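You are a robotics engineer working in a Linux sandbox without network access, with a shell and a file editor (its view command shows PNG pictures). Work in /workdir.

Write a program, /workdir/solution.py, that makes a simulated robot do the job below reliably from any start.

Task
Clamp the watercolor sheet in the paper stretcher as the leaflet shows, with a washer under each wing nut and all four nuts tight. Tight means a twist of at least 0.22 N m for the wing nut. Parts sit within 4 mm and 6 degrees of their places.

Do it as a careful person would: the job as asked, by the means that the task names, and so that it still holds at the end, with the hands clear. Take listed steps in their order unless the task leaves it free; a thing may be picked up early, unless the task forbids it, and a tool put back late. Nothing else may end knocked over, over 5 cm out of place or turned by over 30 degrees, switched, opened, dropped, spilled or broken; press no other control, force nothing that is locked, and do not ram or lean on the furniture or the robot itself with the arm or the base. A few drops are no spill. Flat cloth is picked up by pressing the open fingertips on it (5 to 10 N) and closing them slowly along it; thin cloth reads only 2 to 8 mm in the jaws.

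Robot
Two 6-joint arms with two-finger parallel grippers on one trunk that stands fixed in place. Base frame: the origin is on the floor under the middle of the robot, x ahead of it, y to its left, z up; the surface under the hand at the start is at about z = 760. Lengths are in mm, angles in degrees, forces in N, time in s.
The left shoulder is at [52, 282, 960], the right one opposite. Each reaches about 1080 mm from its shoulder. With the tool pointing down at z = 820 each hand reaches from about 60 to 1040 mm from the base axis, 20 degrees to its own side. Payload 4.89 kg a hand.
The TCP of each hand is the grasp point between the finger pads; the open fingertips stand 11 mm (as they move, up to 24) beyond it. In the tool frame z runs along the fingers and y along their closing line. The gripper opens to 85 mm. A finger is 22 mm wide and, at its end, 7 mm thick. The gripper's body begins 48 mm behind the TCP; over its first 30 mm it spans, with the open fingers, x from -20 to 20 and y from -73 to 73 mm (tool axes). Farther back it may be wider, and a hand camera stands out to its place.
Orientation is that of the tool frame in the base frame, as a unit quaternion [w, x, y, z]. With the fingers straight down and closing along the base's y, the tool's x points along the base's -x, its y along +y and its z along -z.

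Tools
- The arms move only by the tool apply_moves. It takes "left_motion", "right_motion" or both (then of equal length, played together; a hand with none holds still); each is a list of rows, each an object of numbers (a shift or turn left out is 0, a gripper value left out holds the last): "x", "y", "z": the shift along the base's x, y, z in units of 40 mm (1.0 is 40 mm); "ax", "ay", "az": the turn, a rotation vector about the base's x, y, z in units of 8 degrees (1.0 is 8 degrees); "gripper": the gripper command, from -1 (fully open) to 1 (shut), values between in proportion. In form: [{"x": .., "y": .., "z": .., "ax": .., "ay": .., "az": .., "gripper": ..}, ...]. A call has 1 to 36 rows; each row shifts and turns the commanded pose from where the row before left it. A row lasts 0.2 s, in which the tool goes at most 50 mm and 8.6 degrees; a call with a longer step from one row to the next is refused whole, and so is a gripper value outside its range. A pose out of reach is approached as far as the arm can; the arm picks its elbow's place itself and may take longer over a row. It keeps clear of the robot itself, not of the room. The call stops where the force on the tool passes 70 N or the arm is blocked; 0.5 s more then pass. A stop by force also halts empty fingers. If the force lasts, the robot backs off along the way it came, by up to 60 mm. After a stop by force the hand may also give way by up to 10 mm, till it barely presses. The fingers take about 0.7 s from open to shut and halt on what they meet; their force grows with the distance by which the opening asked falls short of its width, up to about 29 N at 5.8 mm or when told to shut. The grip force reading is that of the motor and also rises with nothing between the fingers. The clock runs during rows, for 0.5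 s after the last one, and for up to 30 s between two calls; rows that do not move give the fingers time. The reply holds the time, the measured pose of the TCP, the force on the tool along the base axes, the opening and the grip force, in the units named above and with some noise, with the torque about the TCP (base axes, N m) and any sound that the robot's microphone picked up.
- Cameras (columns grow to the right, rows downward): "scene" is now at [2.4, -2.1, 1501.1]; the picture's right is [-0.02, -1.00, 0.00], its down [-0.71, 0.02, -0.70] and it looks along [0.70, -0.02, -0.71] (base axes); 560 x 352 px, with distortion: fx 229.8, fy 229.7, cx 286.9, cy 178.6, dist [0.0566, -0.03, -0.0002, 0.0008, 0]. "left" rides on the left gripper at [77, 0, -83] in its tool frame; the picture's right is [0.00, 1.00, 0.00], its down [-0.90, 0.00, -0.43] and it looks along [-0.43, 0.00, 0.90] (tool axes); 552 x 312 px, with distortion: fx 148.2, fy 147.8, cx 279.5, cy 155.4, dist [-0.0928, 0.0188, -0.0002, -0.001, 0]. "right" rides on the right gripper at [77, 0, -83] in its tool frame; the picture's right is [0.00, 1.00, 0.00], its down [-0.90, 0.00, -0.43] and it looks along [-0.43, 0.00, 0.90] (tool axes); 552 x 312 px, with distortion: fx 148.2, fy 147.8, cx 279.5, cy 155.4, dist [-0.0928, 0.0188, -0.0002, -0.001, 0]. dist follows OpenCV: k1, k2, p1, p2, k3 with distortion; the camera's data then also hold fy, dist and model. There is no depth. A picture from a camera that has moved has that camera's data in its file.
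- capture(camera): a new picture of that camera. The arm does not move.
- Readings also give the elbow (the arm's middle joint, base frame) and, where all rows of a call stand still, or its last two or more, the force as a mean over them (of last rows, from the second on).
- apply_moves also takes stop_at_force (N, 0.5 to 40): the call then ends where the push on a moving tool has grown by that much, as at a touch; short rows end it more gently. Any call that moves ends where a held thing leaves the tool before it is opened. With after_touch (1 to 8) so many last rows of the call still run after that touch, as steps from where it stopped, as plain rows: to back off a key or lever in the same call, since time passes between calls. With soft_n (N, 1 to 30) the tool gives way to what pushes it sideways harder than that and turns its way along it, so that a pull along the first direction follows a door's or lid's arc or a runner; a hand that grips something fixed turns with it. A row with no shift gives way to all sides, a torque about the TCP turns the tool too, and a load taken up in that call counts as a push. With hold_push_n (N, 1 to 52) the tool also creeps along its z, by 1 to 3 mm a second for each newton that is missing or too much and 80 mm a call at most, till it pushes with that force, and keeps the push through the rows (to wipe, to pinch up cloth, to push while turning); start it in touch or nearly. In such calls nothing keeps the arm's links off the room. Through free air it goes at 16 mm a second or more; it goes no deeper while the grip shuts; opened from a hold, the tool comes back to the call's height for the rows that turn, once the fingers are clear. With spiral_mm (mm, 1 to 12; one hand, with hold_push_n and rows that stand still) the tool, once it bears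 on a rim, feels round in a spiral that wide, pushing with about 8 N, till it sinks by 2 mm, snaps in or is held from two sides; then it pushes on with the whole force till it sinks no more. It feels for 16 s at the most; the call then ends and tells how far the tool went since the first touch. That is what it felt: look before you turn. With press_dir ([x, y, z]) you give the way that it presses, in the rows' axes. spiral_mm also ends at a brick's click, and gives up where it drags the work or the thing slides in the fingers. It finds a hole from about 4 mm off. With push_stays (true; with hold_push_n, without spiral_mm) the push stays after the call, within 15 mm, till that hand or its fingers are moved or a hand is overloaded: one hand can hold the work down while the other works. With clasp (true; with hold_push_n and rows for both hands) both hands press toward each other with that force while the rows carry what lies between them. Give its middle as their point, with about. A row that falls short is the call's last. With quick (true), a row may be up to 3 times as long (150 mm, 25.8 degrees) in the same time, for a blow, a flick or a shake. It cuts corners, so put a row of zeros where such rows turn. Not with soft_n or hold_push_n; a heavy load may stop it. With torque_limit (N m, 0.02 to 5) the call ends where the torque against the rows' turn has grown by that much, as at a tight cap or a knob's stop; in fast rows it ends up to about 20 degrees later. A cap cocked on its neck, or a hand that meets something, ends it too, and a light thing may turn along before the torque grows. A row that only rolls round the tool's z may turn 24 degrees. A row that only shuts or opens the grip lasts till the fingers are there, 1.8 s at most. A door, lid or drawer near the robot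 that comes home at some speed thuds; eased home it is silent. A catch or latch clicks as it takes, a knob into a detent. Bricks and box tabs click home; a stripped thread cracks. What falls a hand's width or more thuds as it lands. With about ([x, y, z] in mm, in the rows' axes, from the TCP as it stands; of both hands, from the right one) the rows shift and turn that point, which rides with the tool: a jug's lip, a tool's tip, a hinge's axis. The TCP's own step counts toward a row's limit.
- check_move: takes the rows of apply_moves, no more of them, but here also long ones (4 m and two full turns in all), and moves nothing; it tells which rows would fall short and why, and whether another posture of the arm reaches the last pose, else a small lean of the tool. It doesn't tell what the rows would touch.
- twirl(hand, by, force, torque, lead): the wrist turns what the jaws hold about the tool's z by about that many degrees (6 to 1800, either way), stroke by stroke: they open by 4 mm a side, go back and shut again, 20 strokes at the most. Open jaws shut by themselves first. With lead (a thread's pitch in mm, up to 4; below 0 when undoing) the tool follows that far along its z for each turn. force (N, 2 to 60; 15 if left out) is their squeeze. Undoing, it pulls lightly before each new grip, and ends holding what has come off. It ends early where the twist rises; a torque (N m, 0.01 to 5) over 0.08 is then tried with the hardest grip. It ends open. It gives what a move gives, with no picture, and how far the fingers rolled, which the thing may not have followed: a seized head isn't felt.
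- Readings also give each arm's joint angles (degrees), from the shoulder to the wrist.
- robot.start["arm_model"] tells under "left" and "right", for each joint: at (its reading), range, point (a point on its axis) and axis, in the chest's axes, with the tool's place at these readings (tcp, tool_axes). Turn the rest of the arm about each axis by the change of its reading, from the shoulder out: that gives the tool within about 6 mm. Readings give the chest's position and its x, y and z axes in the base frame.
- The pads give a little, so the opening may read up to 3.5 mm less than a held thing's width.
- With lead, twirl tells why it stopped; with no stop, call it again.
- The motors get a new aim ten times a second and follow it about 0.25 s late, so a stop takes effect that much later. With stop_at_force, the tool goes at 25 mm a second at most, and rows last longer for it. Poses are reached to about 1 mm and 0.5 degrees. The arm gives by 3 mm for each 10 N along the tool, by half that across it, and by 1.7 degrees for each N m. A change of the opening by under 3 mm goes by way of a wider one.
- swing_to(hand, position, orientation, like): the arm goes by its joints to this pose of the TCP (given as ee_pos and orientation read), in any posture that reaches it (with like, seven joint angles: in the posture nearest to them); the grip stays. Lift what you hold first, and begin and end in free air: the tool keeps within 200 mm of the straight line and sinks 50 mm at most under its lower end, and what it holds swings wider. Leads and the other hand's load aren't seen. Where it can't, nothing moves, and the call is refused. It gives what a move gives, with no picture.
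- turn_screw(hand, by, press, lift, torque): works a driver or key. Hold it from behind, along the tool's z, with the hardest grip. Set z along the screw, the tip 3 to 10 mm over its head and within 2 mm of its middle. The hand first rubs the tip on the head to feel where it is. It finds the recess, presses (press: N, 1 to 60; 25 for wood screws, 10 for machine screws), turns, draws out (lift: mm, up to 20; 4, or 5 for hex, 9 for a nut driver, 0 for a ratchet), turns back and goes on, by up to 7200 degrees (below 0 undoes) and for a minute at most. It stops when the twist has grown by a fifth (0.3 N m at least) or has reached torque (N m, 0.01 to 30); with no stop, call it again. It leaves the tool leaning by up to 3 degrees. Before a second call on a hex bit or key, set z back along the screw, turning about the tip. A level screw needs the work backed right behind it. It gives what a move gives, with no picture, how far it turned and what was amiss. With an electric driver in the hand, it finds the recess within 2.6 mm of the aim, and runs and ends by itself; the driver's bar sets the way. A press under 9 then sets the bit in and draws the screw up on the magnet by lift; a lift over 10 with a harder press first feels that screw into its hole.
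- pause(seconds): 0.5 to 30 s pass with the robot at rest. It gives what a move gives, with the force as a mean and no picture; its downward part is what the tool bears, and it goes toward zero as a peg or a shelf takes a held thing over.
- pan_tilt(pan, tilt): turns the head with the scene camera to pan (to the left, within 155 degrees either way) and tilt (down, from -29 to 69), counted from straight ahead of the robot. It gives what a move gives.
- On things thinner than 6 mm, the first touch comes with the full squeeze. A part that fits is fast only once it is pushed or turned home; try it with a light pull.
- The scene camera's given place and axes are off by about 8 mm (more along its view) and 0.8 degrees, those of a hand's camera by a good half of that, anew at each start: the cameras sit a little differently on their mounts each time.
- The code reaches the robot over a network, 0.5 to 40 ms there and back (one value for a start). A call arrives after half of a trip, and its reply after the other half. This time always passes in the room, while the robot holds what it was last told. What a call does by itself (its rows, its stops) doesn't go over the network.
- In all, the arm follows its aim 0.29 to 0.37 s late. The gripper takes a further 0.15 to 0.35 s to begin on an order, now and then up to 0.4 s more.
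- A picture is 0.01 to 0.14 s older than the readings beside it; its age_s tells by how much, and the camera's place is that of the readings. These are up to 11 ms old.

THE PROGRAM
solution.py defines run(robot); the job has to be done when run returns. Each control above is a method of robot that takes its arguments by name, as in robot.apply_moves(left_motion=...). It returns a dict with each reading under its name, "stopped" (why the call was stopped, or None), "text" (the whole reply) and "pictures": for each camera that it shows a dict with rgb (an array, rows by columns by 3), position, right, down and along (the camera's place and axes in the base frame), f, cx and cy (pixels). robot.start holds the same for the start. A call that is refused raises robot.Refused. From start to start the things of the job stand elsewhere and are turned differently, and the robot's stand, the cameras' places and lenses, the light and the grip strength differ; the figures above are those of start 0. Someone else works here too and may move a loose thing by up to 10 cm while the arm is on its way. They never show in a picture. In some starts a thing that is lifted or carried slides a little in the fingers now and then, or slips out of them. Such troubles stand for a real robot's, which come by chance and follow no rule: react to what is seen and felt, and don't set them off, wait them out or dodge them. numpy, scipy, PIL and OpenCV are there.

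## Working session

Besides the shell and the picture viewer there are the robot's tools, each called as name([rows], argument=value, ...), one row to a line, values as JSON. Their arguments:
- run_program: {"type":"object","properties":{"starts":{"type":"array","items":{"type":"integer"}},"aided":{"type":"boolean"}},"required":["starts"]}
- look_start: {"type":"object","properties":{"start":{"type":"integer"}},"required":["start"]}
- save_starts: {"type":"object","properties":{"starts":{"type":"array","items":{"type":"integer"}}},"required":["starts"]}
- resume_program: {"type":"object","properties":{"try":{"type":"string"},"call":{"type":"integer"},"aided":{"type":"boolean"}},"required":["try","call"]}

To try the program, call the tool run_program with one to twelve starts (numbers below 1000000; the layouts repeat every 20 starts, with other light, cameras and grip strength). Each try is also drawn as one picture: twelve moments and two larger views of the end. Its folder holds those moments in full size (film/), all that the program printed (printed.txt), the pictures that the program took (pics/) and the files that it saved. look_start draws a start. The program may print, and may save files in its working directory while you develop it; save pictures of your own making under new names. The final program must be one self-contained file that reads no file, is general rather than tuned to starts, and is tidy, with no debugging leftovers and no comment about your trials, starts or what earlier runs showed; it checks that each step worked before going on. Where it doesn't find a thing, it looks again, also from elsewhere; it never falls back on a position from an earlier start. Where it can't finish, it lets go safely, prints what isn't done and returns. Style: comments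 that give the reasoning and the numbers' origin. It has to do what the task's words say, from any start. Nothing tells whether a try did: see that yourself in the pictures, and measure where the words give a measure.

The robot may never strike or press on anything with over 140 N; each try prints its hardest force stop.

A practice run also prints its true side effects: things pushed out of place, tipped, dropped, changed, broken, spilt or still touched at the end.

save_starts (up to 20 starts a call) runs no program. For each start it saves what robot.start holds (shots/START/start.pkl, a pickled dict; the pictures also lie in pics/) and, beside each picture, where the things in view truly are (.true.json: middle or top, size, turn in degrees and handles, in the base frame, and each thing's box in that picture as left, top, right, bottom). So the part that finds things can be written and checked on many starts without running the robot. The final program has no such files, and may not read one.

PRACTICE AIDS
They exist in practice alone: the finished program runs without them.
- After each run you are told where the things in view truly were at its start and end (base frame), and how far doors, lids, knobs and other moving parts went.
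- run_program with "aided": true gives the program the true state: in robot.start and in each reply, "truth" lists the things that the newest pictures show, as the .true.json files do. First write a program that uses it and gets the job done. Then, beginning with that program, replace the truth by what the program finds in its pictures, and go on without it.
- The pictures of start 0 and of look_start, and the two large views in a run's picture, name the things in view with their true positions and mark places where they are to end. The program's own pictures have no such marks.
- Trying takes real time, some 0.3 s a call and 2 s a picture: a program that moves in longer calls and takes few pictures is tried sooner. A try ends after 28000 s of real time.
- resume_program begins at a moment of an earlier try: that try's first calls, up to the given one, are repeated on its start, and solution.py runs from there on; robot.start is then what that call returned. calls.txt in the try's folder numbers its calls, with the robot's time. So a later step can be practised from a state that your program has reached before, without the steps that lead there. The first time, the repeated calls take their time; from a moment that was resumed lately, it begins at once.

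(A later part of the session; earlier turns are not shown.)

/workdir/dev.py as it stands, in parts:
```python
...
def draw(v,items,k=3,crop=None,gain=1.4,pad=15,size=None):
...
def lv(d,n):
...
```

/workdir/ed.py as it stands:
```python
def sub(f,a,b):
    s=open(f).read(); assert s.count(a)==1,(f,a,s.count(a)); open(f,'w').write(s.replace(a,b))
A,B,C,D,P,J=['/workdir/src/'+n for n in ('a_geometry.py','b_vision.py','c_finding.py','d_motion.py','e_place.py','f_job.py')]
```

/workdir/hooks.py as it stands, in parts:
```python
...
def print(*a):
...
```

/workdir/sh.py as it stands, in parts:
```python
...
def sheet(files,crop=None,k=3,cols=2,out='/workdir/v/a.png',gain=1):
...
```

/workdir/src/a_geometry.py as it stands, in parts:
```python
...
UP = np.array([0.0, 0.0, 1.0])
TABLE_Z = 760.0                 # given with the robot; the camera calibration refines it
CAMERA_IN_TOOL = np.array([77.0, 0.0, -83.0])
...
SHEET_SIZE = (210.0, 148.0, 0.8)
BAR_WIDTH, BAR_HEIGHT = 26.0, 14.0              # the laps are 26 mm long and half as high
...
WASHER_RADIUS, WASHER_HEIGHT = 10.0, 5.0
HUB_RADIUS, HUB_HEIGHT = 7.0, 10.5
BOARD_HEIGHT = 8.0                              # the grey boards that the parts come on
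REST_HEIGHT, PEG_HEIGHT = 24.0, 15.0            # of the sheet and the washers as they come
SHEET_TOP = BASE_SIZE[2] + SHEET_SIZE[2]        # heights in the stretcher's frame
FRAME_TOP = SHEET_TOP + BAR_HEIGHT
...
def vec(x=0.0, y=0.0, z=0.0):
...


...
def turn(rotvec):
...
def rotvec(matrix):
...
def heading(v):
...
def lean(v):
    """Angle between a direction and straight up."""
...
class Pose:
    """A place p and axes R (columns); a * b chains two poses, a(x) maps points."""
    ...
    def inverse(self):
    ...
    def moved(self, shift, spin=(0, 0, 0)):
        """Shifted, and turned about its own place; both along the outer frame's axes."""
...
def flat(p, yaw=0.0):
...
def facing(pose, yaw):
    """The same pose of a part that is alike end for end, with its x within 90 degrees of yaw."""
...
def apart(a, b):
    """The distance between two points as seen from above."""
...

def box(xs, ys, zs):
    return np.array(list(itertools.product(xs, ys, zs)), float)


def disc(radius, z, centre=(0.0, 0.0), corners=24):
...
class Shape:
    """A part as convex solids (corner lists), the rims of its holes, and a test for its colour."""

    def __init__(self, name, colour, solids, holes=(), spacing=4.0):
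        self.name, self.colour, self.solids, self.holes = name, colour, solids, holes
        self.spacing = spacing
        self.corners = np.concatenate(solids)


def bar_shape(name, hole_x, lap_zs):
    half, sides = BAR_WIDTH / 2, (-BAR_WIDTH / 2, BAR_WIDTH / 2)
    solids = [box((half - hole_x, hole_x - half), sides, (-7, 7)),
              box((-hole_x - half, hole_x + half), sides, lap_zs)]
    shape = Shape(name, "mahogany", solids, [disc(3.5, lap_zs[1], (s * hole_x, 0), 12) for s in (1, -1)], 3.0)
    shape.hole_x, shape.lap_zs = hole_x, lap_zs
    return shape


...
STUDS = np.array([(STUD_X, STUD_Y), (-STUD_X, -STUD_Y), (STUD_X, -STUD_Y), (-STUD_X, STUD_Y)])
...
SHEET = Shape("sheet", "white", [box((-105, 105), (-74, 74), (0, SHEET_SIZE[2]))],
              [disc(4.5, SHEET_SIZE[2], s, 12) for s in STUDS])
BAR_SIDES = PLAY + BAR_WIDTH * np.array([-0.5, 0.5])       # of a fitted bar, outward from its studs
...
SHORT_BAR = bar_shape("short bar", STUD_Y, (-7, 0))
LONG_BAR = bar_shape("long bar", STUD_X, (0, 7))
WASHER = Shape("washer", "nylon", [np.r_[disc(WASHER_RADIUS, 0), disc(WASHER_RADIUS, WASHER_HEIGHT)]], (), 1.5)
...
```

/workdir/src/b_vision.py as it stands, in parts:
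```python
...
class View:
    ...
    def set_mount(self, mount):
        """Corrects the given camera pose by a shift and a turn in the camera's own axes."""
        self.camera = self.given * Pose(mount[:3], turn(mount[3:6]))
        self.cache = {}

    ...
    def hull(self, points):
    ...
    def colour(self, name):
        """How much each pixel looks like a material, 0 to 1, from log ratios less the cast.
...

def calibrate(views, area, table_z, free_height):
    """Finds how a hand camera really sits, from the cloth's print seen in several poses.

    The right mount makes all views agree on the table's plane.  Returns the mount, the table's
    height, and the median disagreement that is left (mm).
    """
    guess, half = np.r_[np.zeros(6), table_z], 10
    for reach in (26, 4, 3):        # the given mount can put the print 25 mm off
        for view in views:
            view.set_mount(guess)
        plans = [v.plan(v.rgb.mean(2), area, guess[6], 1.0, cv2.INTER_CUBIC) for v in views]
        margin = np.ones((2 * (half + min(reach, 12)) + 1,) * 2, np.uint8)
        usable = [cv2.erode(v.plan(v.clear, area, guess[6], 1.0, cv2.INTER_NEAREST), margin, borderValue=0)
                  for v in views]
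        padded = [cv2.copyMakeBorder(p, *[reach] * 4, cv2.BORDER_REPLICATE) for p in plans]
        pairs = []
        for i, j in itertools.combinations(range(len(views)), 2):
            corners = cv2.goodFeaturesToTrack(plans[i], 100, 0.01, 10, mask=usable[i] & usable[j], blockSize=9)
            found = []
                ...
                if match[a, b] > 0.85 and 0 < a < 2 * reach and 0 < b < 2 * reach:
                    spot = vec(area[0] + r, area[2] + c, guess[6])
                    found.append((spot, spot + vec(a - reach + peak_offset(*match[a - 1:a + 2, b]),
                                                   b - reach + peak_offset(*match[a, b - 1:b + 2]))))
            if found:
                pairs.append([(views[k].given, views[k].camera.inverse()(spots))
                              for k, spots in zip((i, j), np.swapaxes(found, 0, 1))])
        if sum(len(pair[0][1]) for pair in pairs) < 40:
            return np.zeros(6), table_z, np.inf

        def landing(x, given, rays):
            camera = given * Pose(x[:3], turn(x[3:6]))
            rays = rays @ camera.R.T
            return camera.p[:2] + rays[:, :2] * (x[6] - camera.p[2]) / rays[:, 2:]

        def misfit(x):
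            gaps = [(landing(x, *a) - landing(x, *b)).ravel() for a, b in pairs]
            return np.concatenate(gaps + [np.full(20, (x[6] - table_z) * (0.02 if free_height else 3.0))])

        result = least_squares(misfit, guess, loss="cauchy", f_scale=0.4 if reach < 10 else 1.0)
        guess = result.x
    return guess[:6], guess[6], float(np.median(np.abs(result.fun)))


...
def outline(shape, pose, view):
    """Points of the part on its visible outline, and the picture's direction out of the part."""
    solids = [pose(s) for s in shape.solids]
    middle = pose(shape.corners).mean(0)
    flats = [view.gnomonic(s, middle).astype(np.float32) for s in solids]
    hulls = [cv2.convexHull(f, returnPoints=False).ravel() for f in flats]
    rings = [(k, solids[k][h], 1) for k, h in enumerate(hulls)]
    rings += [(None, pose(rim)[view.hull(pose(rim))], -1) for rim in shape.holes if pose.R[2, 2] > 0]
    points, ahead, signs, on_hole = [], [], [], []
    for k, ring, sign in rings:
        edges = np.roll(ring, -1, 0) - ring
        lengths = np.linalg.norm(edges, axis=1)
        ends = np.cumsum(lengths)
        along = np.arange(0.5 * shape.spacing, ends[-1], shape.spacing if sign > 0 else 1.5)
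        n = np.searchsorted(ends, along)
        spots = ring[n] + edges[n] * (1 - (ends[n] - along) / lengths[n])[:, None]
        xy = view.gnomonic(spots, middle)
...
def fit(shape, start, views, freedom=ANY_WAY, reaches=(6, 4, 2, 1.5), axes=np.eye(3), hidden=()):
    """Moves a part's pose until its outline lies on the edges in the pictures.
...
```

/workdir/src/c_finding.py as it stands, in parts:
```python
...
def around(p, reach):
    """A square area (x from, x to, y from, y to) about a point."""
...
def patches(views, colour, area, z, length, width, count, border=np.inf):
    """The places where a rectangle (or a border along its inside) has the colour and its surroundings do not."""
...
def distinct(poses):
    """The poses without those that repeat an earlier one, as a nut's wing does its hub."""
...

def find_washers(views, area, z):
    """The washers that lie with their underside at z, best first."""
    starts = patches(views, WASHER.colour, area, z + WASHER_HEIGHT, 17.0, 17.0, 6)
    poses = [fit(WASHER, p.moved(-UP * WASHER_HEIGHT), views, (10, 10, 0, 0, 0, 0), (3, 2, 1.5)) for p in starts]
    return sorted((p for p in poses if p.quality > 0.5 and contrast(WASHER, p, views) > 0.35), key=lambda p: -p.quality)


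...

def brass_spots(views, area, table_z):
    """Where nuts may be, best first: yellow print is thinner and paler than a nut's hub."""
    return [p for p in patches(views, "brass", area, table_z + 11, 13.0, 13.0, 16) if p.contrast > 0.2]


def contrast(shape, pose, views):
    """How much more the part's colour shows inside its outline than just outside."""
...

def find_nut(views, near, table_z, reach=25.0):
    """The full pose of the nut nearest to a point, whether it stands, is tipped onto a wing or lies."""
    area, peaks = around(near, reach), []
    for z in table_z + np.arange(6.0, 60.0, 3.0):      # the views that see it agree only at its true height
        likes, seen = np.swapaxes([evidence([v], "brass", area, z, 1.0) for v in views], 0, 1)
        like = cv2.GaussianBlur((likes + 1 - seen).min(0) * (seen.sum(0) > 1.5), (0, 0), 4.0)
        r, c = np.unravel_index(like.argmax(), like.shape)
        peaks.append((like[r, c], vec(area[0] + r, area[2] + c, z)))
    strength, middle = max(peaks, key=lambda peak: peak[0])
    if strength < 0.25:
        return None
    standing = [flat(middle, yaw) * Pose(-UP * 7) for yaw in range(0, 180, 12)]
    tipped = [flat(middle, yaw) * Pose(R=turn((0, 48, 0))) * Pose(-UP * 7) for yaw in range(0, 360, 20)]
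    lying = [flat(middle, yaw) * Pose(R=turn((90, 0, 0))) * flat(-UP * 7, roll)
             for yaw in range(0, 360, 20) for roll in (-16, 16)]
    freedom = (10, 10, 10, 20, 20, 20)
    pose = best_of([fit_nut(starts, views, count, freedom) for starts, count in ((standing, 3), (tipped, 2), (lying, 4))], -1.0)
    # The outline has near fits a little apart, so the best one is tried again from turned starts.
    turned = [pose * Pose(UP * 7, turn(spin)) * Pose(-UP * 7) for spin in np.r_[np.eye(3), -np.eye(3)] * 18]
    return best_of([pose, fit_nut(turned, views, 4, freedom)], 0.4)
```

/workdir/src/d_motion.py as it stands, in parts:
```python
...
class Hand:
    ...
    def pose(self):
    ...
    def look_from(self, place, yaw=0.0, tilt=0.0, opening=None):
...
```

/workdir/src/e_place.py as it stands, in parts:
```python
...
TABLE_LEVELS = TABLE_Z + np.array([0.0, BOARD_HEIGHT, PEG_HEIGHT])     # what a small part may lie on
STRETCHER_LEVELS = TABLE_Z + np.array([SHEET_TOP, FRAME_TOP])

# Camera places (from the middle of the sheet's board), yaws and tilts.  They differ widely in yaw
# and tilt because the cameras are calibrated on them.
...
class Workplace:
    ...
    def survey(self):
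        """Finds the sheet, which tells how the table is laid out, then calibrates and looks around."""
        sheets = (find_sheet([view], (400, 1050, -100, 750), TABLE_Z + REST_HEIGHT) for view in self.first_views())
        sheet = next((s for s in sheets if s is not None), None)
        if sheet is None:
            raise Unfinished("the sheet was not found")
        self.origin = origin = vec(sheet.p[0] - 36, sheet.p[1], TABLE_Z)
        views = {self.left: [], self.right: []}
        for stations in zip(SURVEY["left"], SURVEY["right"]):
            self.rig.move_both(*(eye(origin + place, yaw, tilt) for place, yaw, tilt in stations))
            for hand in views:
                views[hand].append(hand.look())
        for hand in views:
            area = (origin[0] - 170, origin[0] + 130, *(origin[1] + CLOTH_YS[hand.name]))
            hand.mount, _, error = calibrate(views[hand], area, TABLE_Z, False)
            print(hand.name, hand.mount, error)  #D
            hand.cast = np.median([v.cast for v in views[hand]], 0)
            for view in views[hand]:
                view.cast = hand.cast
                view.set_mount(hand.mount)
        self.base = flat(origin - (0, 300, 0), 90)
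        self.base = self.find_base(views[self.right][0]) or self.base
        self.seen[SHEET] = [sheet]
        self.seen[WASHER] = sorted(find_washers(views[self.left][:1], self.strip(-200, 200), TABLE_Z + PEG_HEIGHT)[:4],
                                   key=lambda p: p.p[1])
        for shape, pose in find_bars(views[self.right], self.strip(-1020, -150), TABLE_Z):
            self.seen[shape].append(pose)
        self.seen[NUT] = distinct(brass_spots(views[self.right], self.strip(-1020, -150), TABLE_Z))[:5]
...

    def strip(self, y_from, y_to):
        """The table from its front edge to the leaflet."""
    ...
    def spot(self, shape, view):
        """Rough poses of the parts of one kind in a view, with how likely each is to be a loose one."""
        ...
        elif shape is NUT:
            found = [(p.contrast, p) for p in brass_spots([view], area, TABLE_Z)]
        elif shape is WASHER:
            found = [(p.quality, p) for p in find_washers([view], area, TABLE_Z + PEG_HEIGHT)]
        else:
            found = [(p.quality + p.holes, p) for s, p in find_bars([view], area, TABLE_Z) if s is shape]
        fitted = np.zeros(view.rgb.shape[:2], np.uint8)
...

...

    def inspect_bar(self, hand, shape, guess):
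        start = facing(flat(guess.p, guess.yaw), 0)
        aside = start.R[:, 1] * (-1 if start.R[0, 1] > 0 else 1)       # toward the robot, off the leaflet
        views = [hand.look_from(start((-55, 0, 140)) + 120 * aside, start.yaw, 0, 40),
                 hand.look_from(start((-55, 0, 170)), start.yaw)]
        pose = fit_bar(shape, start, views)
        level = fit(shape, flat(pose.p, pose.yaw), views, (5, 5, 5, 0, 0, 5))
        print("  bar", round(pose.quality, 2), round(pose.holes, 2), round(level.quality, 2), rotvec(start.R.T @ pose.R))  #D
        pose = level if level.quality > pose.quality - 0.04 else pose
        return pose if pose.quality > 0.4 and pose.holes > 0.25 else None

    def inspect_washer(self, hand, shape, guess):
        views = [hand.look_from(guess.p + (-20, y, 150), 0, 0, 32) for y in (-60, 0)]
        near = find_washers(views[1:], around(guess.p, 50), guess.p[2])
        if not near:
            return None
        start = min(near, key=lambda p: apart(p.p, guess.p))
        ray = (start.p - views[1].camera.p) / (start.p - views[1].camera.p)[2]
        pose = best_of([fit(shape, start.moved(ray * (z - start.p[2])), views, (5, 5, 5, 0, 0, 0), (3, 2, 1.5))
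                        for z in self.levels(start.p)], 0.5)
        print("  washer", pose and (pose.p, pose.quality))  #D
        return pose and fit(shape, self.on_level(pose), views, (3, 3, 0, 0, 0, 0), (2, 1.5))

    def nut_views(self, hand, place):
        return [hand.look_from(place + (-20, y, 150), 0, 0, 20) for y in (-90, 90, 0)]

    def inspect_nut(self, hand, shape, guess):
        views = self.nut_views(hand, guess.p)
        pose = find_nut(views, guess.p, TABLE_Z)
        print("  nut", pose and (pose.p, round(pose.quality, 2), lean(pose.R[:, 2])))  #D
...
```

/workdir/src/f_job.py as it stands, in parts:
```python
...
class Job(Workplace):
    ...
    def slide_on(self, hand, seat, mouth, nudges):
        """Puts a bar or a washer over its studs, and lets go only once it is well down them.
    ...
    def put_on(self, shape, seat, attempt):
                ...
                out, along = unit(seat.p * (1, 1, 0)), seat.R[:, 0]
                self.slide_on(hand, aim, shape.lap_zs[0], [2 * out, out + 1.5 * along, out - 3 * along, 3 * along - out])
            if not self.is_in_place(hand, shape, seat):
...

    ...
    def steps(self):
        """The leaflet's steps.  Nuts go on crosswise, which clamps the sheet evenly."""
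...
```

View /workdir/v/a.png

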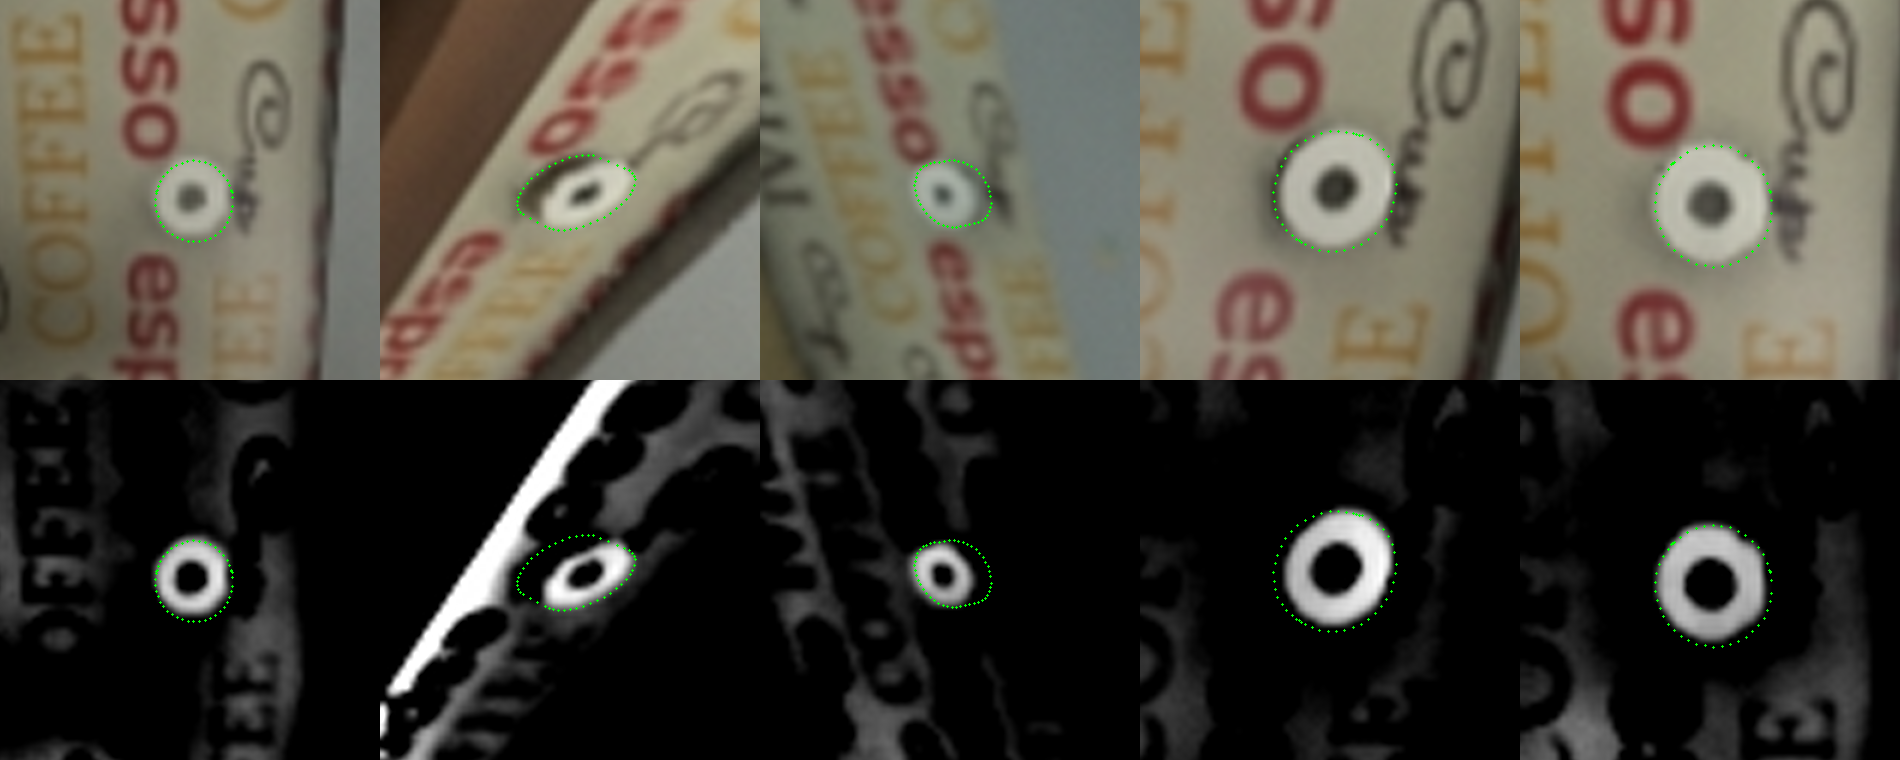

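```bash
cd /workdir && rm -rf src_old5 && cp -r src src_old5 && python3 - <<'E'
from ed import *
sub(A,'''def box(xs, ys, zs):''','''def rolled(pose, angle):
    """The pose turned about its own x."""
    return pose * Pose(R=turn((angle, 0, 0)))


def box(xs, ys, zs):''')
sub(A,'''    """A part as convex solids (corner lists), the rims of its holes, and a test for its colour."""''',
'''    """A part as convex solids (corner lists), the lower and upper rim of each hole, and its material."""''')
sub(A,'''    shape = Shape(name, "mahogany", solids, [disc(3.5, lap_zs[1], (s * hole_x, 0), 12) for s in (1, -1)], 3.0)
    shape.hole_x, shape.lap_zs = hole_x, lap_zs
    return shape
''','''    holes = [[disc(3.5, z, (s * hole_x, 0), 12) for z in lap_zs] for s in (1, -1)]
    return Shape(name, "mahogany", solids, holes, 3.0)
''')
sub(A,'''              [disc(4.5, SHEET_SIZE[2], s, 12) for s in STUDS])''','''              [[disc(4.5, z, s, 12) for z in (0, SHEET_SIZE[2])] for s in STUDS])''')
sub(B,'''    rings += [(None, pose(rim)[view.hull(pose(rim))], -1) for rim in shape.holes if pose.R[2, 2] > 0]
''','''    rims = [pose(hole[int(pose.R[2, 2] > 0)]) for hole in shape.holes if abs(pose.R[2, 2]) > 0.6]
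    rings += [(None, rim[view.hull(rim)], -1) for rim in rims]
''')
sub(J,'''self.slide_on(hand, aim, shape.lap_zs[0], [''','''self.slide_on(hand, aim, shape.holes[0][0][0, 2], [''')
E
grep -n "hole_x\|lap_zs" src/*.py
cat > t35.py <<'E'
# all logged bar inspections: fit quality for each way up
from dev import *
import re
def cases():
    for d in sorted(glob.glob('runs/01[69]_*')+glob.glob('runs/020_*')):
        looks=[]
        for l in open(d+'/log.txt'):
            m=re.match(r'#(\d+) look',l)
            if m: looks.append(int(m[1]))
            m=re.match(r'locate (short|long) bar \[(.*?)\] -> \(array\(\[(.*?)\]\), (\S+), (\S+)\)',l)
            if m: yield os.path.basename(d),looks[-2:],(SHORT_BAR if m[1]=='short' else LONG_BAR),np.array(m[3].split(','),float),float(m[4]),float(m[5])
if __name__=='__main__':
  for r,ns,shape,p,yaw,ln in cases():
    V=[lv(r,n) for n in ns]; s=flat(p,yaw); out=[]
    for q in (0,180,90,-90):
        b=max((fit(shape,rolled(s,q+d),V,reaches=(6,4,3,2,1.5)) for d in (0,-22,22)),key=lambda p:p.quality)
        out.append('%.2f/%.2f/%.2f(%3d)'%(b.quality,b.holes,contrast(shape,b,V),lean(b.R[:,2])))
    print(r,ns[1],shape.name[0],ln,' '.join(out),flush=True)
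E
time python3 t35.py > t35.out; wc -l t35.out; python3 - <<'E'
import re,numpy as np
rows=[]
for l in open('/workdir/t35.out'):
    q=[tuple(map(float,m)) for m in re.findall(r'(-?[\d.]+)/(-?[\d.]+)/(-?[\d.]+)\( *(\d+)\)',l)]
    other=max([x[0] for x in q[1:] if x[3]>50] or [0])
    rows.append((q[0][0]-other,l.strip()))
rows.sort()
for m,l in rows[:25]: print('%.2f'%m,l)
print(np.percentile([m for m,_ in rows],[10,50,90]))
E
```

```text
src/a_geometry.py:134:def bar_shape(name, hole_x, lap_zs):
src/a_geometry.py:136:    solids = [box((half - hole_x, hole_x - half), sides, (-7, 7)),
src/a_geometry.py:137:              box((-hole_x - half, hole_x + half), sides, lap_zs)]
src/a_geometry.py:138:    holes = [[disc(3.5, z, (s * hole_x, 0), 12) for z in lap_zs] for s in (1, -1)]
132 t35.out
-0.10 020_start129 188 l 4.0 0.47/0.24/0.66(  7) 0.57/0.86/0.73(177) 0.54/0.65/0.65(128) 0.39/0.17/0.62( 51)
-0.09 020_start129 215 l 2.2 0.52/0.28/0.64(  3) 0.61/0.82/0.77(176) 0.51/0.00/0.62(126) 0.50/0.00/0.68( 53)
-0.08 020_start129 199 l 4.1 0.52/0.36/0.64(  1) 0.60/0.84/0.76(177) 0.55/0.54/0.68(127) 0.43/0.06/0.65( 53)
0.00 020_start130 158 l 5.7 0.80/0.47/0.86(  5) 0.73/0.10/0.77(174) 0.80/0.00/0.78(126) 0.72/0.07/0.79( 52)
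0.02 019_start106 138 l 0.0 0.80/0.36/0.89(  1) 0.70/0.07/0.82(174) 0.66/0.03/0.80( 51) 0.78/0.00/0.81(126)
0.02 020_start136 209 l 16.0 0.67/0.08/0.69( 16) 0.53/0.06/0.66(163) 0.65/0.24/0.69(126) 0.57/0.15/0.70( 52)
0.04 019_start116 102 s 32.2 0.65/0.53/0.76( 38) 0.61/0.16/0.72(161) 0.61/0.36/0.73(141) 0.64/0.52/0.75( 38)
0.05 019_start103 129 l 0.0 0.73/0.57/0.82(  5) 0.64/0.32/0.75(173) 0.68/0.18/0.77(129) 0.59/0.05/0.73( 50)
0.05 019_start116 151 l 4.8 0.72/0.63/0.80(  4) 0.56/0.18/0.73(174) 0.67/0.10/0.74(128) 0.59/0.12/0.73( 51)
0.05 020_start129 115 l 5.4 0.72/0.54/0.80(  5) 0.60/0.18/0.74(173) 0.67/0.09/0.76(129) 0.62/0.12/0.72( 49)
0.05 019_start102 112 l 6.2 0.78/0.25/0.83(  6) 0.67/0.00/0.74(173) 0.63/0.02/0.75( 52) 0.73/0.00/0.76(126)
0.06 020_start120 144 l 0.0 0.74/0.73/0.83(  2) 0.56/0.30/0.76(179) 0.68/0.00/0.77(126) 0.53/0.00/0.75( 54)
0.06 019_start108 118 l 5.0 0.80/0.45/0.83(  5) 0.74/0.15/0.75(174) 0.73/0.00/0.75(127) 0.67/0.00/0.57( 91)
0.06 019_start116 188 l 0.0 0.79/0.49/0.90(  2) 0.66/0.06/0.80(176) 0.64/0.08/0.81( 52) 0.73/0.00/0.83(126)
0.06 020_start126 181 l 0.0 0.66/0.46/0.85(  1) 0.57/0.13/0.77(179) 0.55/0.00/0.75(125) 0.60/0.00/0.76( 54)
0.07 019_start101 115 l 0.0 0.79/0.36/0.85(  4) 0.67/0.13/0.76(176) 0.70/0.09/0.78(127) 0.72/0.00/0.77( 53)
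0.07 019_start102 205 l 0.0 0.67/0.58/0.79(  5) 0.54/0.34/0.73(173) 0.60/0.15/0.74(129) 0.53/0.13/0.73( 47)
0.07 019_start115 104 l 4.6 0.77/0.45/0.81(  4) 0.63/0.16/0.75(174) 0.70/0.00/0.64( 99) 0.62/0.13/0.75( 51)
0.07 020_start127 135 l 0.0 0.78/0.42/0.85(  3) 0.71/0.16/0.76(175) 0.64/0.06/0.75(129) 0.67/0.02/0.75( 50)
0.07 020_start139 134 l 4.7 0.79/0.46/0.83(  4) 0.65/0.12/0.76(174) 0.72/0.10/0.77(128) 0.67/0.12/0.75( 50)
0.08 019_start112 151 l 0.0 0.88/0.68/0.92(  1) 0.70/0.14/0.83(175) 0.67/0.06/0.83( 52) 0.80/0.00/0.84(126)
0.08 020_start133 187 l 2.1 0.74/0.64/0.78(  1) 0.63/0.31/0.69(177) 0.65/0.00/0.73( 52) 0.66/0.00/0.72(126)
0.08 020_start136 149 l 0.0 0.74/0.56/0.85(  5) 0.66/0.17/0.76(176) 0.60/0.00/0.75(128) 0.63/0.05/0.75( 52)
0.08 016_start69 107 l 4.6 0.77/0.60/0.82(  5) 0.65/0.27/0.76(174) 0.69/0.16/0.76(128) 0.62/0.10/0.74( 51)
0.08 019_start102 275 l 6.0 0.79/0.32/0.83(  6) 0.67/0.01/0.75(174) 0.70/0.00/0.76( 53) 0.71/0.00/0.78(126)
[0.06  0.13  0.219]
real	2m42.899s
user	2m41.336s
sys	0m0.475s
```

```bash
cd /workdir && cat > t36.py <<'E'
from dev import *
ims=[]
for r,ns,shape,true in (('020_start134',(81,109,111,113,127,129),SHORT_BAR,vec(600,-65,773)),('020_start129',(161,179,181,183,310,315,317),LONG_BAR,vec(738,-157,780))):
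  for n in ns:
    v=lv(r,n); area=(520,900,v.camera.p[1]-280,v.camera.p[1]+280)
    ps=patches([v],'mahogany',area,782,np.ptp(shape.corners[:,0]),BAR_WIDTH,8)
    print(r,n,[(int(apart(p.p,true)),round(p.contrast,2)) for p in ps])
    for p in ps:
        if apart(p.p,true)<45:
            fs=[fit(shape,rolled(p.moved(-UP*5),q),[v]) for q in (0,180,90,-90)]
            print('    ',' '.join('%.2f/%.2f/%.2f(%3d) z%d'%(b.quality,b.holes,contrast(shape,b,[v]),lean(b.R[:,2]),b.p[2]) for b in fs))
            ims.append(draw(v,[(shape,max(fs,key=lambda f:f.quality+f.holes/2))],k=3,size=480))
sheet(ims,k=1,cols=4)
E
python3 t36.py
```

```text
020_start134 81 [(2, 0.52), (178, 0.5), (225, 0.45), (144, 0.35), (250, 0.32), (51, 0.3), (197, 0.29), (251, 0.29)]
     0.61/0.00/0.55( 96) z800 0.35/0.52/0.48(151) z714 0.86/0.00/0.66( 90) z770 0.62/0.00/0.56( 95) z799
020_start134 109 [(182, 0.66), (3, 0.58), (222, 0.56), (290, 0.42), (305, 0.37), (359, 0.32), (319, 0.32), (59, 0.3)]
     0.29/0.28/0.54(  3) z763 0.63/0.21/0.62(158) z725 0.78/0.00/0.75( 87) z767 0.52/0.08/0.65(148) z700
020_start134 111 [(182, 0.8), (232, 0.71), (4, 0.6), (258, 0.54), (375, 0.45), (339, 0.38), (132, 0.32), (252, 0.3)]
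     0.64/0.22/0.68( 17) z729 0.67/0.26/0.69(159) z733 0.86/0.00/0.78( 90) z773 0.62/0.00/0.61( 98) z747
020_start134 113 [(219, 0.82), (235, 0.68), (163, 0.57), (554, 0.47), (493, 0.44), (398, 0.4), (520, 0.38), (536, 0.38)]
020_start134 127 [(280, 0.74), (11, 0.4), (127, 0.3), (83, 0.28), (343, 0.24), (278, 0.24), (180, 0.22), (170, 0.22)]
     0.37/0.16/0.56( 37) z761 0.00/0.00/-0.07(173) z788 0.86/0.00/0.71( 90) z762 0.51/0.00/0.64(100) z757
020_start134 129 [(182, 0.82), (232, 0.79), (4, 0.7), (259, 0.52), (296, 0.5), (81, 0.29), (69, 0.28), (101, 0.25)]
     0.64/0.11/0.68( 29) z754 0.32/0.21/0.58(160) z746 0.81/0.00/0.79( 91) z769 0.66/0.00/0.62( 92) z759
020_start129 161 [(7, 0.77), (138, 0.58), (273, 0.47), (212, 0.39), (104, 0.26), (186, 0.26), (199, 0.24), (100, 0.22)]
     0.67/0.25/0.80(  4) z766 0.83/0.49/0.81(177) z771 0.65/0.00/0.73(119) z778 0.77/0.44/0.81( 39) z767
020_start129 179 [(84, 0.56), (209, 0.55), (10, 0.54), (239, 0.44), (138, 0.37), (104, 0.27), (200, 0.22), (290, 0.21)]
     0.61/0.45/0.70( 32) z779 0.63/0.69/0.74(178) z773 0.58/0.43/0.69(139) z788 0.57/0.00/0.73( 77) z774
020_start129 181 [(212, 0.51), (84, 0.44), (13, 0.42), (397, 0.38), (16, 0.27), (44, 0.22), (149, 0.2), (163, 0.19)]
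     0.66/0.54/0.62( 22) z781 0.83/0.74/0.69(179) z768 0.57/0.27/0.58(134) z779 0.64/0.00/0.65( 69) z770
     0.85/0.91/0.68(  5) z764 0.59/0.50/0.51(160) z786 0.62/0.74/0.65(143) z769 0.80/0.00/0.66( 70) z762
     0.03/0.00/0.19( 24) z759 0.12/0.16/0.25(129) z822 0.28/0.00/0.25( 73) z773 0.26/0.00/0.10( 88) z785
020_start129 183 [(605, 0.49), (557, 0.47), (421, 0.39), (470, 0.34), (74, 0.19), (422, 0.18), (594, 0.17)]
020_start129 310 [(3, 0.64), (77, 0.52), (138, 0.38), (118, 0.34), (200, 0.27), (103, 0.24), (160, 0.2), (159, 0.19)]
     0.43/0.00/0.63( 23) z764 0.25/0.00/0.53(157) z788 0.43/0.00/0.58( 66) z779 0.33/0.00/0.41(107) z783
020_start129 315 [(88, 0.54), (174, 0.53), (3, 0.47), (237, 0.45), (122, 0.35), (205, 0.24), (67, 0.21), (116, 0.21)]
     0.54/0.10/0.53( 31) z752 0.03/0.04/0.14(123) z846 0.50/0.00/0.61( 65) z777 0.52/0.23/0.67(133) z792
020_start129 317 [(201, 0.57), (74, 0.46), (400, 0.34), (13, 0.24), (154, 0.2), (16, 0.19), (127, 0.19), (39, 0.18)]
     0.43/0.25/0.42( 17) z750 0.40/0.00/0.38(140) z783 0.32/0.00/0.32(107) z755 0.43/0.00/0.42( 96) z769
     0.32/0.03/0.51(  0) z779 0.23/0.00/0.39(170) z773 0.34/0.00/0.34( 87) z802 0.68/0.00/0.55(104) z784
     0.05/0.03/0.16( 10) z771 0.03/0.00/0.00(120) z799 0.21/0.30/0.28(156) z752 0.10/0.00/0.23(114) z798
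```

```bash
cd /workdir && python3 - <<'E'
from ed import *
import re
# ---- geometry
sub(A,'''TABLE_Z = 760.0                 # given with the robot; the camera calibration refines it''','''TABLE_Z = 760.0                 # given with the robot, like the two figures below''')
sub(A,'''def box(xs, ys, zs):''','''def rolled_by(pose):
    """How far a pose is rolled about its x, to the nearest quarter turn."""
    return 90 * round(heading(pose.R[2, ::-1]) / 90)


def box(xs, ys, zs):''')
sub(A,'''    holes = [[disc(3.5, z, (s * hole_x, 0), 12) for z in lap_zs] for s in (1, -1)]
    return Shape(name, "mahogany", solids, holes, 3.0)
''','''    holes = [[disc(3.5, z, (s * hole_x, 0), 12) for z in lap_zs] for s in (1, -1)]
    return Shape(name, "mahogany", solids, holes, 3.0, lap_zs[0])
''')
sub(A,'''    """A part as convex solids (corner lists), the lower and upper rim of each hole, and its material."""

    def __init__(self, name, colour, solids, holes=(), spacing=4.0):
        self.name, self.colour, self.solids, self.holes = name, colour, solids, holes
        self.spacing = spacing
''','''    """A part as its colour, convex solids (corner lists) and the lower and upper rim of each hole.

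    `spacing` is that of the points on its outline, `mouth` the height at which a stud enters it.
    """

    def __init__(self, name, colour, solids, holes=(), spacing=4.0, mouth=0.0):
        self.name, self.colour, self.solids, self.holes = name, colour, solids, holes
        self.spacing, self.mouth = spacing, mouth
''')
sub(A,'''BOARD_HEIGHT = 8.0                              # the grey boards that the parts come on
REST_HEIGHT, PEG_HEIGHT = 24.0, 15.0            # of the sheet and the washers as they come
''','''BOARD_HEIGHT = 8.0                              # the grey boards that the parts come on
REST_HEIGHT, PEG_HEIGHT = 24.0, 15.0            # of the sheet and the washers as they come
''')
# ---- calibration with the table's height fixed
sub(B,'''def calibrate(views, area, table_z, free_height):
    """Finds how a hand camera really sits, from the cloth's print seen in several poses.

    The right mount makes all views agree on the table's plane.  Returns the mount, the table's
    height, and the median disagreement that is left (mm).
    """
    guess, half = np.r_[np.zeros(6), table_z], 10
''','''def calibrate(views, area):
    """Finds how a hand camera really sits, from the cloth's print seen in several poses.

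    The right mount makes all views agree on the table's plane.  Returns None with too little print in view.
    """
    mount, half = np.zeros(6), 10
''')
s=open(B).read()
a=s.index('    mount, half = np.zeros(6), 10'); b=s.index('# ----',a)
body=s[a:b]
body=body.replace('view.set_mount(guess)','view.set_mount(mount)').replace('guess[6]','TABLE_Z')
body=body.replace('return np.zeros(6), table_z, np.inf','return None').replace('x[3:6]','x[3:]').replace('(x[6] - camera.p[2])','(TABLE_Z - camera.p[2])')
body=body[:body.index('        def misfit')]+'''        def misfit(x):
            return np.concatenate([(landing(x, *a) - landing(x, *b)).ravel() for a, b in pairs])

        mount = least_squares(misfit, mount, loss="cauchy", f_scale=0.4 if reach < 10 else 1.0).x
    return mount


'''
open(B,'w').write(s[:a]+body+s[b:])
sub(B,'turn(mount[3:6])','turn(mount[3:])')
sub(P,'''            hand.mount, _, error = calibrate(views[hand], area, TABLE_Z, False)
            print(hand.name, hand.mount, error)  #D
''','''            hand.mount = calibrate(views[hand], area)
            print(hand.name, hand.mount)  #D
''')
sub(B,'''    The right mount makes all views agree on the table's plane.  Returns None with too little print in view.
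''','''    The right mount makes all views agree on the table's plane.
''')
sub(B,'''            return None
''','''            break
''')
# ---- finding
s=open(C).read()
a=s.index('def find_washers'); b=s.index('def brass_spots')
s=s[:a]+'''def find_washers(views, area, levels):
    """The washers that lie on any of these levels, best first."""
    poses = [fit(WASHER, p.moved(-UP * WASHER_HEIGHT), views, (10, 10, 0, 0, 0, 0), (3, 2, 1.5))
             for z in levels for p in patches(views, WASHER.colour, area, z + WASHER_HEIGHT, 17.0, 17.0, 6)]
    return distinct(sorted((p for p in poses if p.quality > 0.5 and contrast(WASHER, p, views) > 0.3),
                           key=lambda p: -p.quality))


def fit_bar(shape, start, views, step):
    """A bar may lean on an edge or have rolled over, which looks much alike, so its roll is tried in steps.

    Its holes tell it from other brown things.  On its side it shows none and has to fit better.
    """
    def plausible(pose):
        plain = pose.quality > 0.55 if rolled_by(pose) % 180 else pose.quality > 0.25 and pose.holes > 0.15
        return plain and TABLE_Z < pose.p[2] < TABLE_Z + 65

    poses = (fit(shape, rolled(start, roll), views, reaches=(6, 4, 3, 2, 1.5)) for roll in range(0, 360, step))
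    return max(filter(plausible, poses), key=lambda p: p.quality + 0.3 * p.holes, default=None)


def find_bars(views, area):
    """All bars in the area as (shape, pose), best first."""
    found = []
    for shape in (SHORT_BAR, LONG_BAR):
        for start in patches(views, shape.colour, area, TABLE_Z + 22, np.ptp(shape.corners[:, 0]), BAR_WIDTH, 8):
            pose = fit_bar(shape, start.moved(-UP * 5), views, 90) if start.contrast > 0.25 else None
            if pose is not None:
                found.append((pose.quality + pose.holes + start.contrast, shape, pose))
    bars = []
    for _, shape, pose in sorted(found, key=lambda f: -f[0]):
        # A short bar also fits on part of a long one, and the other way round, but less well.
        offsets = [flat(other.p, other.yaw).inverse()(pose.p) for _, other in bars]
        if not any(abs(d[0]) < 80 and abs(d[1]) < 14 for d in offsets):
            bars.append((shape, pose))
    return bars


'''+s[b:]
s=s.replace('def brass_spots(views, area, table_z)','def brass_spots(views, area)').replace('def find_nut(views, near, table_z, reach=25.0)','def find_nut(views, near)').replace('around(near, reach), []','around(near, 25.0), []').replace('table_z','TABLE_Z')
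open(C,'w').write(s)
s=open(P).read()
s=s.replace('self.strip(-1020, -150), TABLE_Z)','self.strip(-1020, -150))').replace('brass_spots([view], area, TABLE_Z)','brass_spots([view], area)').replace('find_bars([view], area, TABLE_Z)','find_bars([view], area)').replace('find_nut(views, guess.p, TABLE_Z)','find_nut(views, guess.p)')
open(P,'w').write(s)
sub(P,'''        self.seen[WASHER] = sorted(find_washers(views[self.left][:1], self.strip(-200, 200), TABLE_Z + PEG_HEIGHT)[:4],
                                   key=lambda p: p.p[1])
''','''        washers = find_washers(views[self.left][:1], self.strip(-200, 200), [TABLE_Z + PEG_HEIGHT])
        self.seen[WASHER] = sorted(washers[:4], key=lambda p: p.p[1])
''')
sub(P,'find_washers([view], area, TABLE_Z + PEG_HEIGHT)','find_washers([view], area, LEVELS)')
sub(P,'''STRETCHER_LEVELS = TABLE_Z + np.array([SHEET_TOP, FRAME_TOP])
''','''STRETCHER_LEVELS = TABLE_Z + np.array([SHEET_TOP, FRAME_TOP])
LEVELS = np.r_[TABLE_LEVELS, STRETCHER_LEVELS]
''')
s=open(P).read()
a=s.index('    def inspect_bar'); b=s.index('    def nut_views')
s=s[:a]+'''    def inspect_bar(self, hand, shape, guess):
        """Looks across it, which shows the way that its laps face, and then twice along it."""
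        start = facing(flat(guess.p, guess.yaw), 0)
        aside = start.R[:, 1] * (-1 if start.R[0, 1] > 0 else 1)       # toward the robot, off the leaflet
        views = [hand.look_from(start(UP * 140) + 110 * aside, heading(-aside), -15, 40),
                 hand.look_from(start((-55, 0, 140)) + 120 * aside, start.yaw),
                 hand.look_from(start((-55, 0, 170)), start.yaw)]
        pose = fit_bar(shape, start, views, 15)
        if pose is None or pose.quality < 0.4:
            return None
        level = fit(shape, rolled(flat(pose.p, pose.yaw), rolled_by(pose)), views, (5, 5, 5, 0, 0, 5))
        print("  bar", round(pose.quality, 2), round(pose.holes, 2), round(level.quality, 2), rotvec(start.R.T @ pose.R))  #D
        return level if level.quality > pose.quality - 0.04 else pose

    def inspect_washer(self, hand, shape, guess):
        views = [hand.look_from(guess.p + (-20, y, 150), 0, 0, 32) for y in (-60, 0)]
        near = [p for p in find_washers(views, around(guess.p, 50), LEVELS) if apart(p.p, guess.p) < 40]
        print("  washer", [(p.p, p.quality) for p in near])  #D
        return min(near, key=lambda p: apart(p.p, guess.p), default=None)

'''+s[b:]
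open(P,'w').write(s)
E
sed -n '/^def calibrate/,/^# Fitting/p' src/b_vision.py
cat > t37.py <<'E'
# all logged washer inspections with the new finder
from dev import *
import re
LEVELS=TABLE_Z+np.array([0,8,15,SHEET_TOP,FRAME_TOP])
for d in sorted(glob.glob('runs/019_*')+glob.glob('runs/020_*')):
    looks=[]; r=os.path.basename(d)
    for l in open(d+'/log.txt'):
        m=re.match(r'#(\d+) look',l)
        if m: looks.append(int(m[1]))
        m=re.match(r'locate washer \[(.*?)\] -> (?:\(array\(\[(.*?)\]\)|None)',l)
        if m:
            g=np.array(m[1].split(),float); old=m[2] and np.array(m[2].split(','),float)
            V=[lv(r,n) for n in looks[-2:]]
            near=[p for p in find_washers(V,around(g,50),LEVELS) if apart(p.p,g)<40]
            p=min(near,key=lambda p:apart(p.p,g),default=None)
            same=(p is None and old is None) or (p is not None and old is not None and np.abs(p.p-old).max()<0.7)
            if not same: print(r,looks[-1],'guess',g,'old',old,'new',p and (p.p,round(p.quality,2),round(contrast(WASHER,p,V),2)),flush=True)
            elif p is not None: print('ok %.2f %.2f'%(p.quality,contrast(WASHER,p,V)),file=open('t37.ok','a'))
E
rm -f t37.ok; time python3 t37.py; wc -l t37.ok; sort -k3 -n t37.ok | head -5; sort -k2 -n t37.ok | head -5
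```

```text
def calibrate(views, area):
    """Finds how a hand camera really sits, from the cloth's print seen in several poses.

    The right mount makes all views agree on the table's plane.
    """
    mount, half = np.zeros(6), 10
    for reach in (26, 4, 3):        # the given mount can put the print 25 mm off
        for view in views:
            view.set_mount(mount)
        plans = [v.plan(v.rgb.mean(2), area, TABLE_Z, 1.0, cv2.INTER_CUBIC) for v in views]
        margin = np.ones((2 * (half + min(reach, 12)) + 1,) * 2, np.uint8)
        usable = [cv2.erode(v.plan(v.clear, area, TABLE_Z, 1.0, cv2.INTER_NEAREST), margin, borderValue=0)
                  for v in views]
        padded = [cv2.copyMakeBorder(p, *[reach] * 4, cv2.BORDER_REPLICATE) for p in plans]
        pairs = []
        for i, j in itertools.combinations(range(len(views)), 2):
            corners = cv2.goodFeaturesToTrack(plans[i], 100, 0.01, 10, mask=usable[i] & usable[j], blockSize=9)
            found = []
            for c, r in ([] if corners is None else corners[:, 0].astype(int)):
                match = cv2.matchTemplate(
                    padded[j][r - half:r + half + 2 * reach + 1, c - half:c + half + 2 * reach + 1],
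                    plans[i][r - half:r + half + 1, c - half:c + half + 1], cv2.TM_CCOEFF_NORMED)
                a, b = np.unravel_index(match.argmax(), match.shape)
                if match[a, b] > 0.85 and 0 < a < 2 * reach and 0 < b < 2 * reach:
                    spot = vec(area[0] + r, area[2] + c, TABLE_Z)
                    found.append((spot, spot + vec(a - reach + peak_offset(*match[a - 1:a + 2, b]),
                                                   b - reach + peak_offset(*match[a, b - 1:b + 2]))))
            if found:
                pairs.append([(views[k].given, views[k].camera.inverse()(spots))
                              for k, spots in zip((i, j), np.swapaxes(found, 0, 1))])
        if sum(len(pair[0][1]) for pair in pairs) < 40:
            break

        def landing(x, given, rays):
            camera = given * Pose(x[:3], turn(x[3:]))
            rays = rays @ camera.R.T
            return camera.p[:2] + rays[:, :2] * (TABLE_Z - camera.p[2]) / rays[:, 2:]

        def misfit(x):
            return np.concatenate([(landing(x, *a) - landing(x, *b)).ravel() for a, b in pairs])

        mount = least_squares(misfit, mount, loss="cauchy", f_scale=0.4 if reach < 10 else 1.0).x
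    return mount


# ------------------------------------------------------------------------------------------
# Fitting a part's outline to pictures
019_start108 279 guess [593.48 340.34 775.  ] old [593.08 339.88 780.8 ] new (array([593.47, 340.25, 775.  ]), 0.84, 0.62)
020_start120 363 guess [663.83 176.29 775.  ] old None new (array([666.26, 186.1 , 794.8 ]), 0.79, 0.68)
020_start120 395 guess [664.66 198.81 775.  ] old None new (array([666.22, 186.11, 794.8 ]), 0.8, 0.73)
020_start120 412 guess [793.54 157.62 775.  ] old None new (array([785.99, 164.8 , 794.8 ]), 0.87, 0.61)
020_start120 438 guess [753.89 -34.06 775.  ] old None new (array([751.11, -17.42, 794.8 ]), 0.8, 0.72)
020_start127 318 guess [544.3 -20.1 775. ] old None new (array([546.29,  -7.62, 794.8 ]), 0.76, 0.65)
020_start127 336 guess [ 682.23 -198.65  775.  ] old None new (array([ 668.22, -191.02,  794.8 ]), 0.83, 0.73)
020_start127 342 guess [546.88   4.75 775.  ] old None new (array([546.37,  -7.86, 794.8 ]), 0.82, 0.72)
020_start127 354 guess [676.98 -12.16 775.  ] old None new (array([669.35,  -7.5 , 794.8 ]), 0.81, 0.64)
020_start127 378 guess [ 677.8  -206.84  775.  ] old None new (array([ 668.39, -191.3 ,  794.8 ]), 0.8, 0.72)
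020_start130 300 guess [515.43 -24.63 775.  ] old None new (array([522.53,  -1.81, 794.8 ]), 0.79, 0.74)
020_start130 342 guess [625.66 224.3  775.  ] old None new (array([627.42, 220.65, 760.  ]), 0.76, 0.42)
020_start130 348 guess [714.99 108.71 775.  ] old None new (array([702.92, 125.57, 794.8 ]), 0.78, 0.68)
020_start130 366 guess [717.29  19.11 775.  ] old None new (array([706.25,   2.82, 794.8 ]), 0.91, 0.78)
020_start130 372 guess [513.63  13.96 775.  ] old None new (array([522.52,  -1.93, 794.8 ]), 0.77, 0.79)
020_start130 408 guess [737.43 112.37 775.  ] old None new (array([702.89, 125.71, 794.8 ]), 0.8, 0.69)
020_start130 414 guess [713.59 -12.42 775.  ] old None new (array([706.42,   2.83, 794.8 ]), 0.83, 0.72)
020_start130 420 guess [713.67  12.17 775.  ] old None new (array([706.5 ,   2.85, 794.8 ]), 0.87, 0.73)
020_start130 426 guess [509.91   6.62 775.  ] old None new (array([522.39,  -2.02, 794.8 ]), 0.84, 0.77)
020_start131 265 guess [565.13  83.11 775.  ] old None new (array([572.61,  67.78, 794.8 ]), 0.8, 0.74)
020_start131 340 guess [569.14  56.3  775.  ] old None new (array([572.66,  68.21, 794.8 ]), 0.78, 0.68)
020_start131 370 guess [570.25  81.13 775.  ] old None new (array([572.41,  67.67, 794.8 ]), 0.84, 0.71)
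020_start131 388 guess [734.78  77.12 775.  ] old [694.5   68.68 794.8 ] new None
020_start131 400 guess [701.75  74.65 775.  ] old None new (array([694.51,  68.98, 794.8 ]), 0.85, 0.7)
020_start131 412 guess [675.37 -95.66 775.  ] old None new (array([ 696.12, -115.29,  794.8 ]), 0.89, 0.74)
020_start137 293 guess [767.52 -57.14 775.  ] old None new (array([759.25, -38.5 , 794.8 ]), 0.85, 0.77)
020_start137 349 guess [635.18 155.07 775.  ] old None new (array([635.07, 142.99, 794.8 ]), 0.83, 0.71)
020_start137 361 guess [773.19 -45.83 775.  ] old None new (array([759.35, -38.91, 794.8 ]), 0.85, 0.79)
020_start137 385 guess [769.25 -30.26 775.  ] old None new (array([759.51, -38.57, 794.8 ]), 0.91, 0.76)
020_start137 391 guess [784.71 -55.6  775.  ] old None new (array([759.34, -38.48, 794.8 ]), 0.9, 0.79)
020_start138 372 guess [683.39  78.96 775.  ] old None new (array([681.46,  90.33, 794.8 ]), 0.77, 0.66)
020_start138 390 guess [ 770.92 -125.48  775.  ] old None new (array([ 762.81, -114.98,  794.8 ]), 0.75, 0.76)
020_start138 396 guess [ 771.93 -100.79  775.  ] old None new (array([ 762.83, -115.13,  794.8 ]), 0.81, 0.76)
020_start138 402 guess [681.52 103.02 775.  ] old None new (array([681.44,  90.38, 794.8 ]), 0.81, 0.7)
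020_start138 426 guess [810.9   58.05 775.  ] old None new (array([800.71,  65.83, 794.8 ]), 0.64, 0.62)
020_start138 444 guess [ 767.14 -133.1   775.  ] old None new (array([ 762.74, -114.87,  794.8 ]), 0.73, 0.74)
115 t37.ok
ok 0.60 0.46
ok 0.66 0.47
ok 0.63 0.48
ok 0.69 0.48
ok 0.57 0.49
ok 0.57 0.49
ok 0.60 0.46
ok 0.63 0.48
ok 0.66 0.47
ok 0.66 0.63
real	1m8.686s
user	1m5.467s
sys	0m2.128s
```

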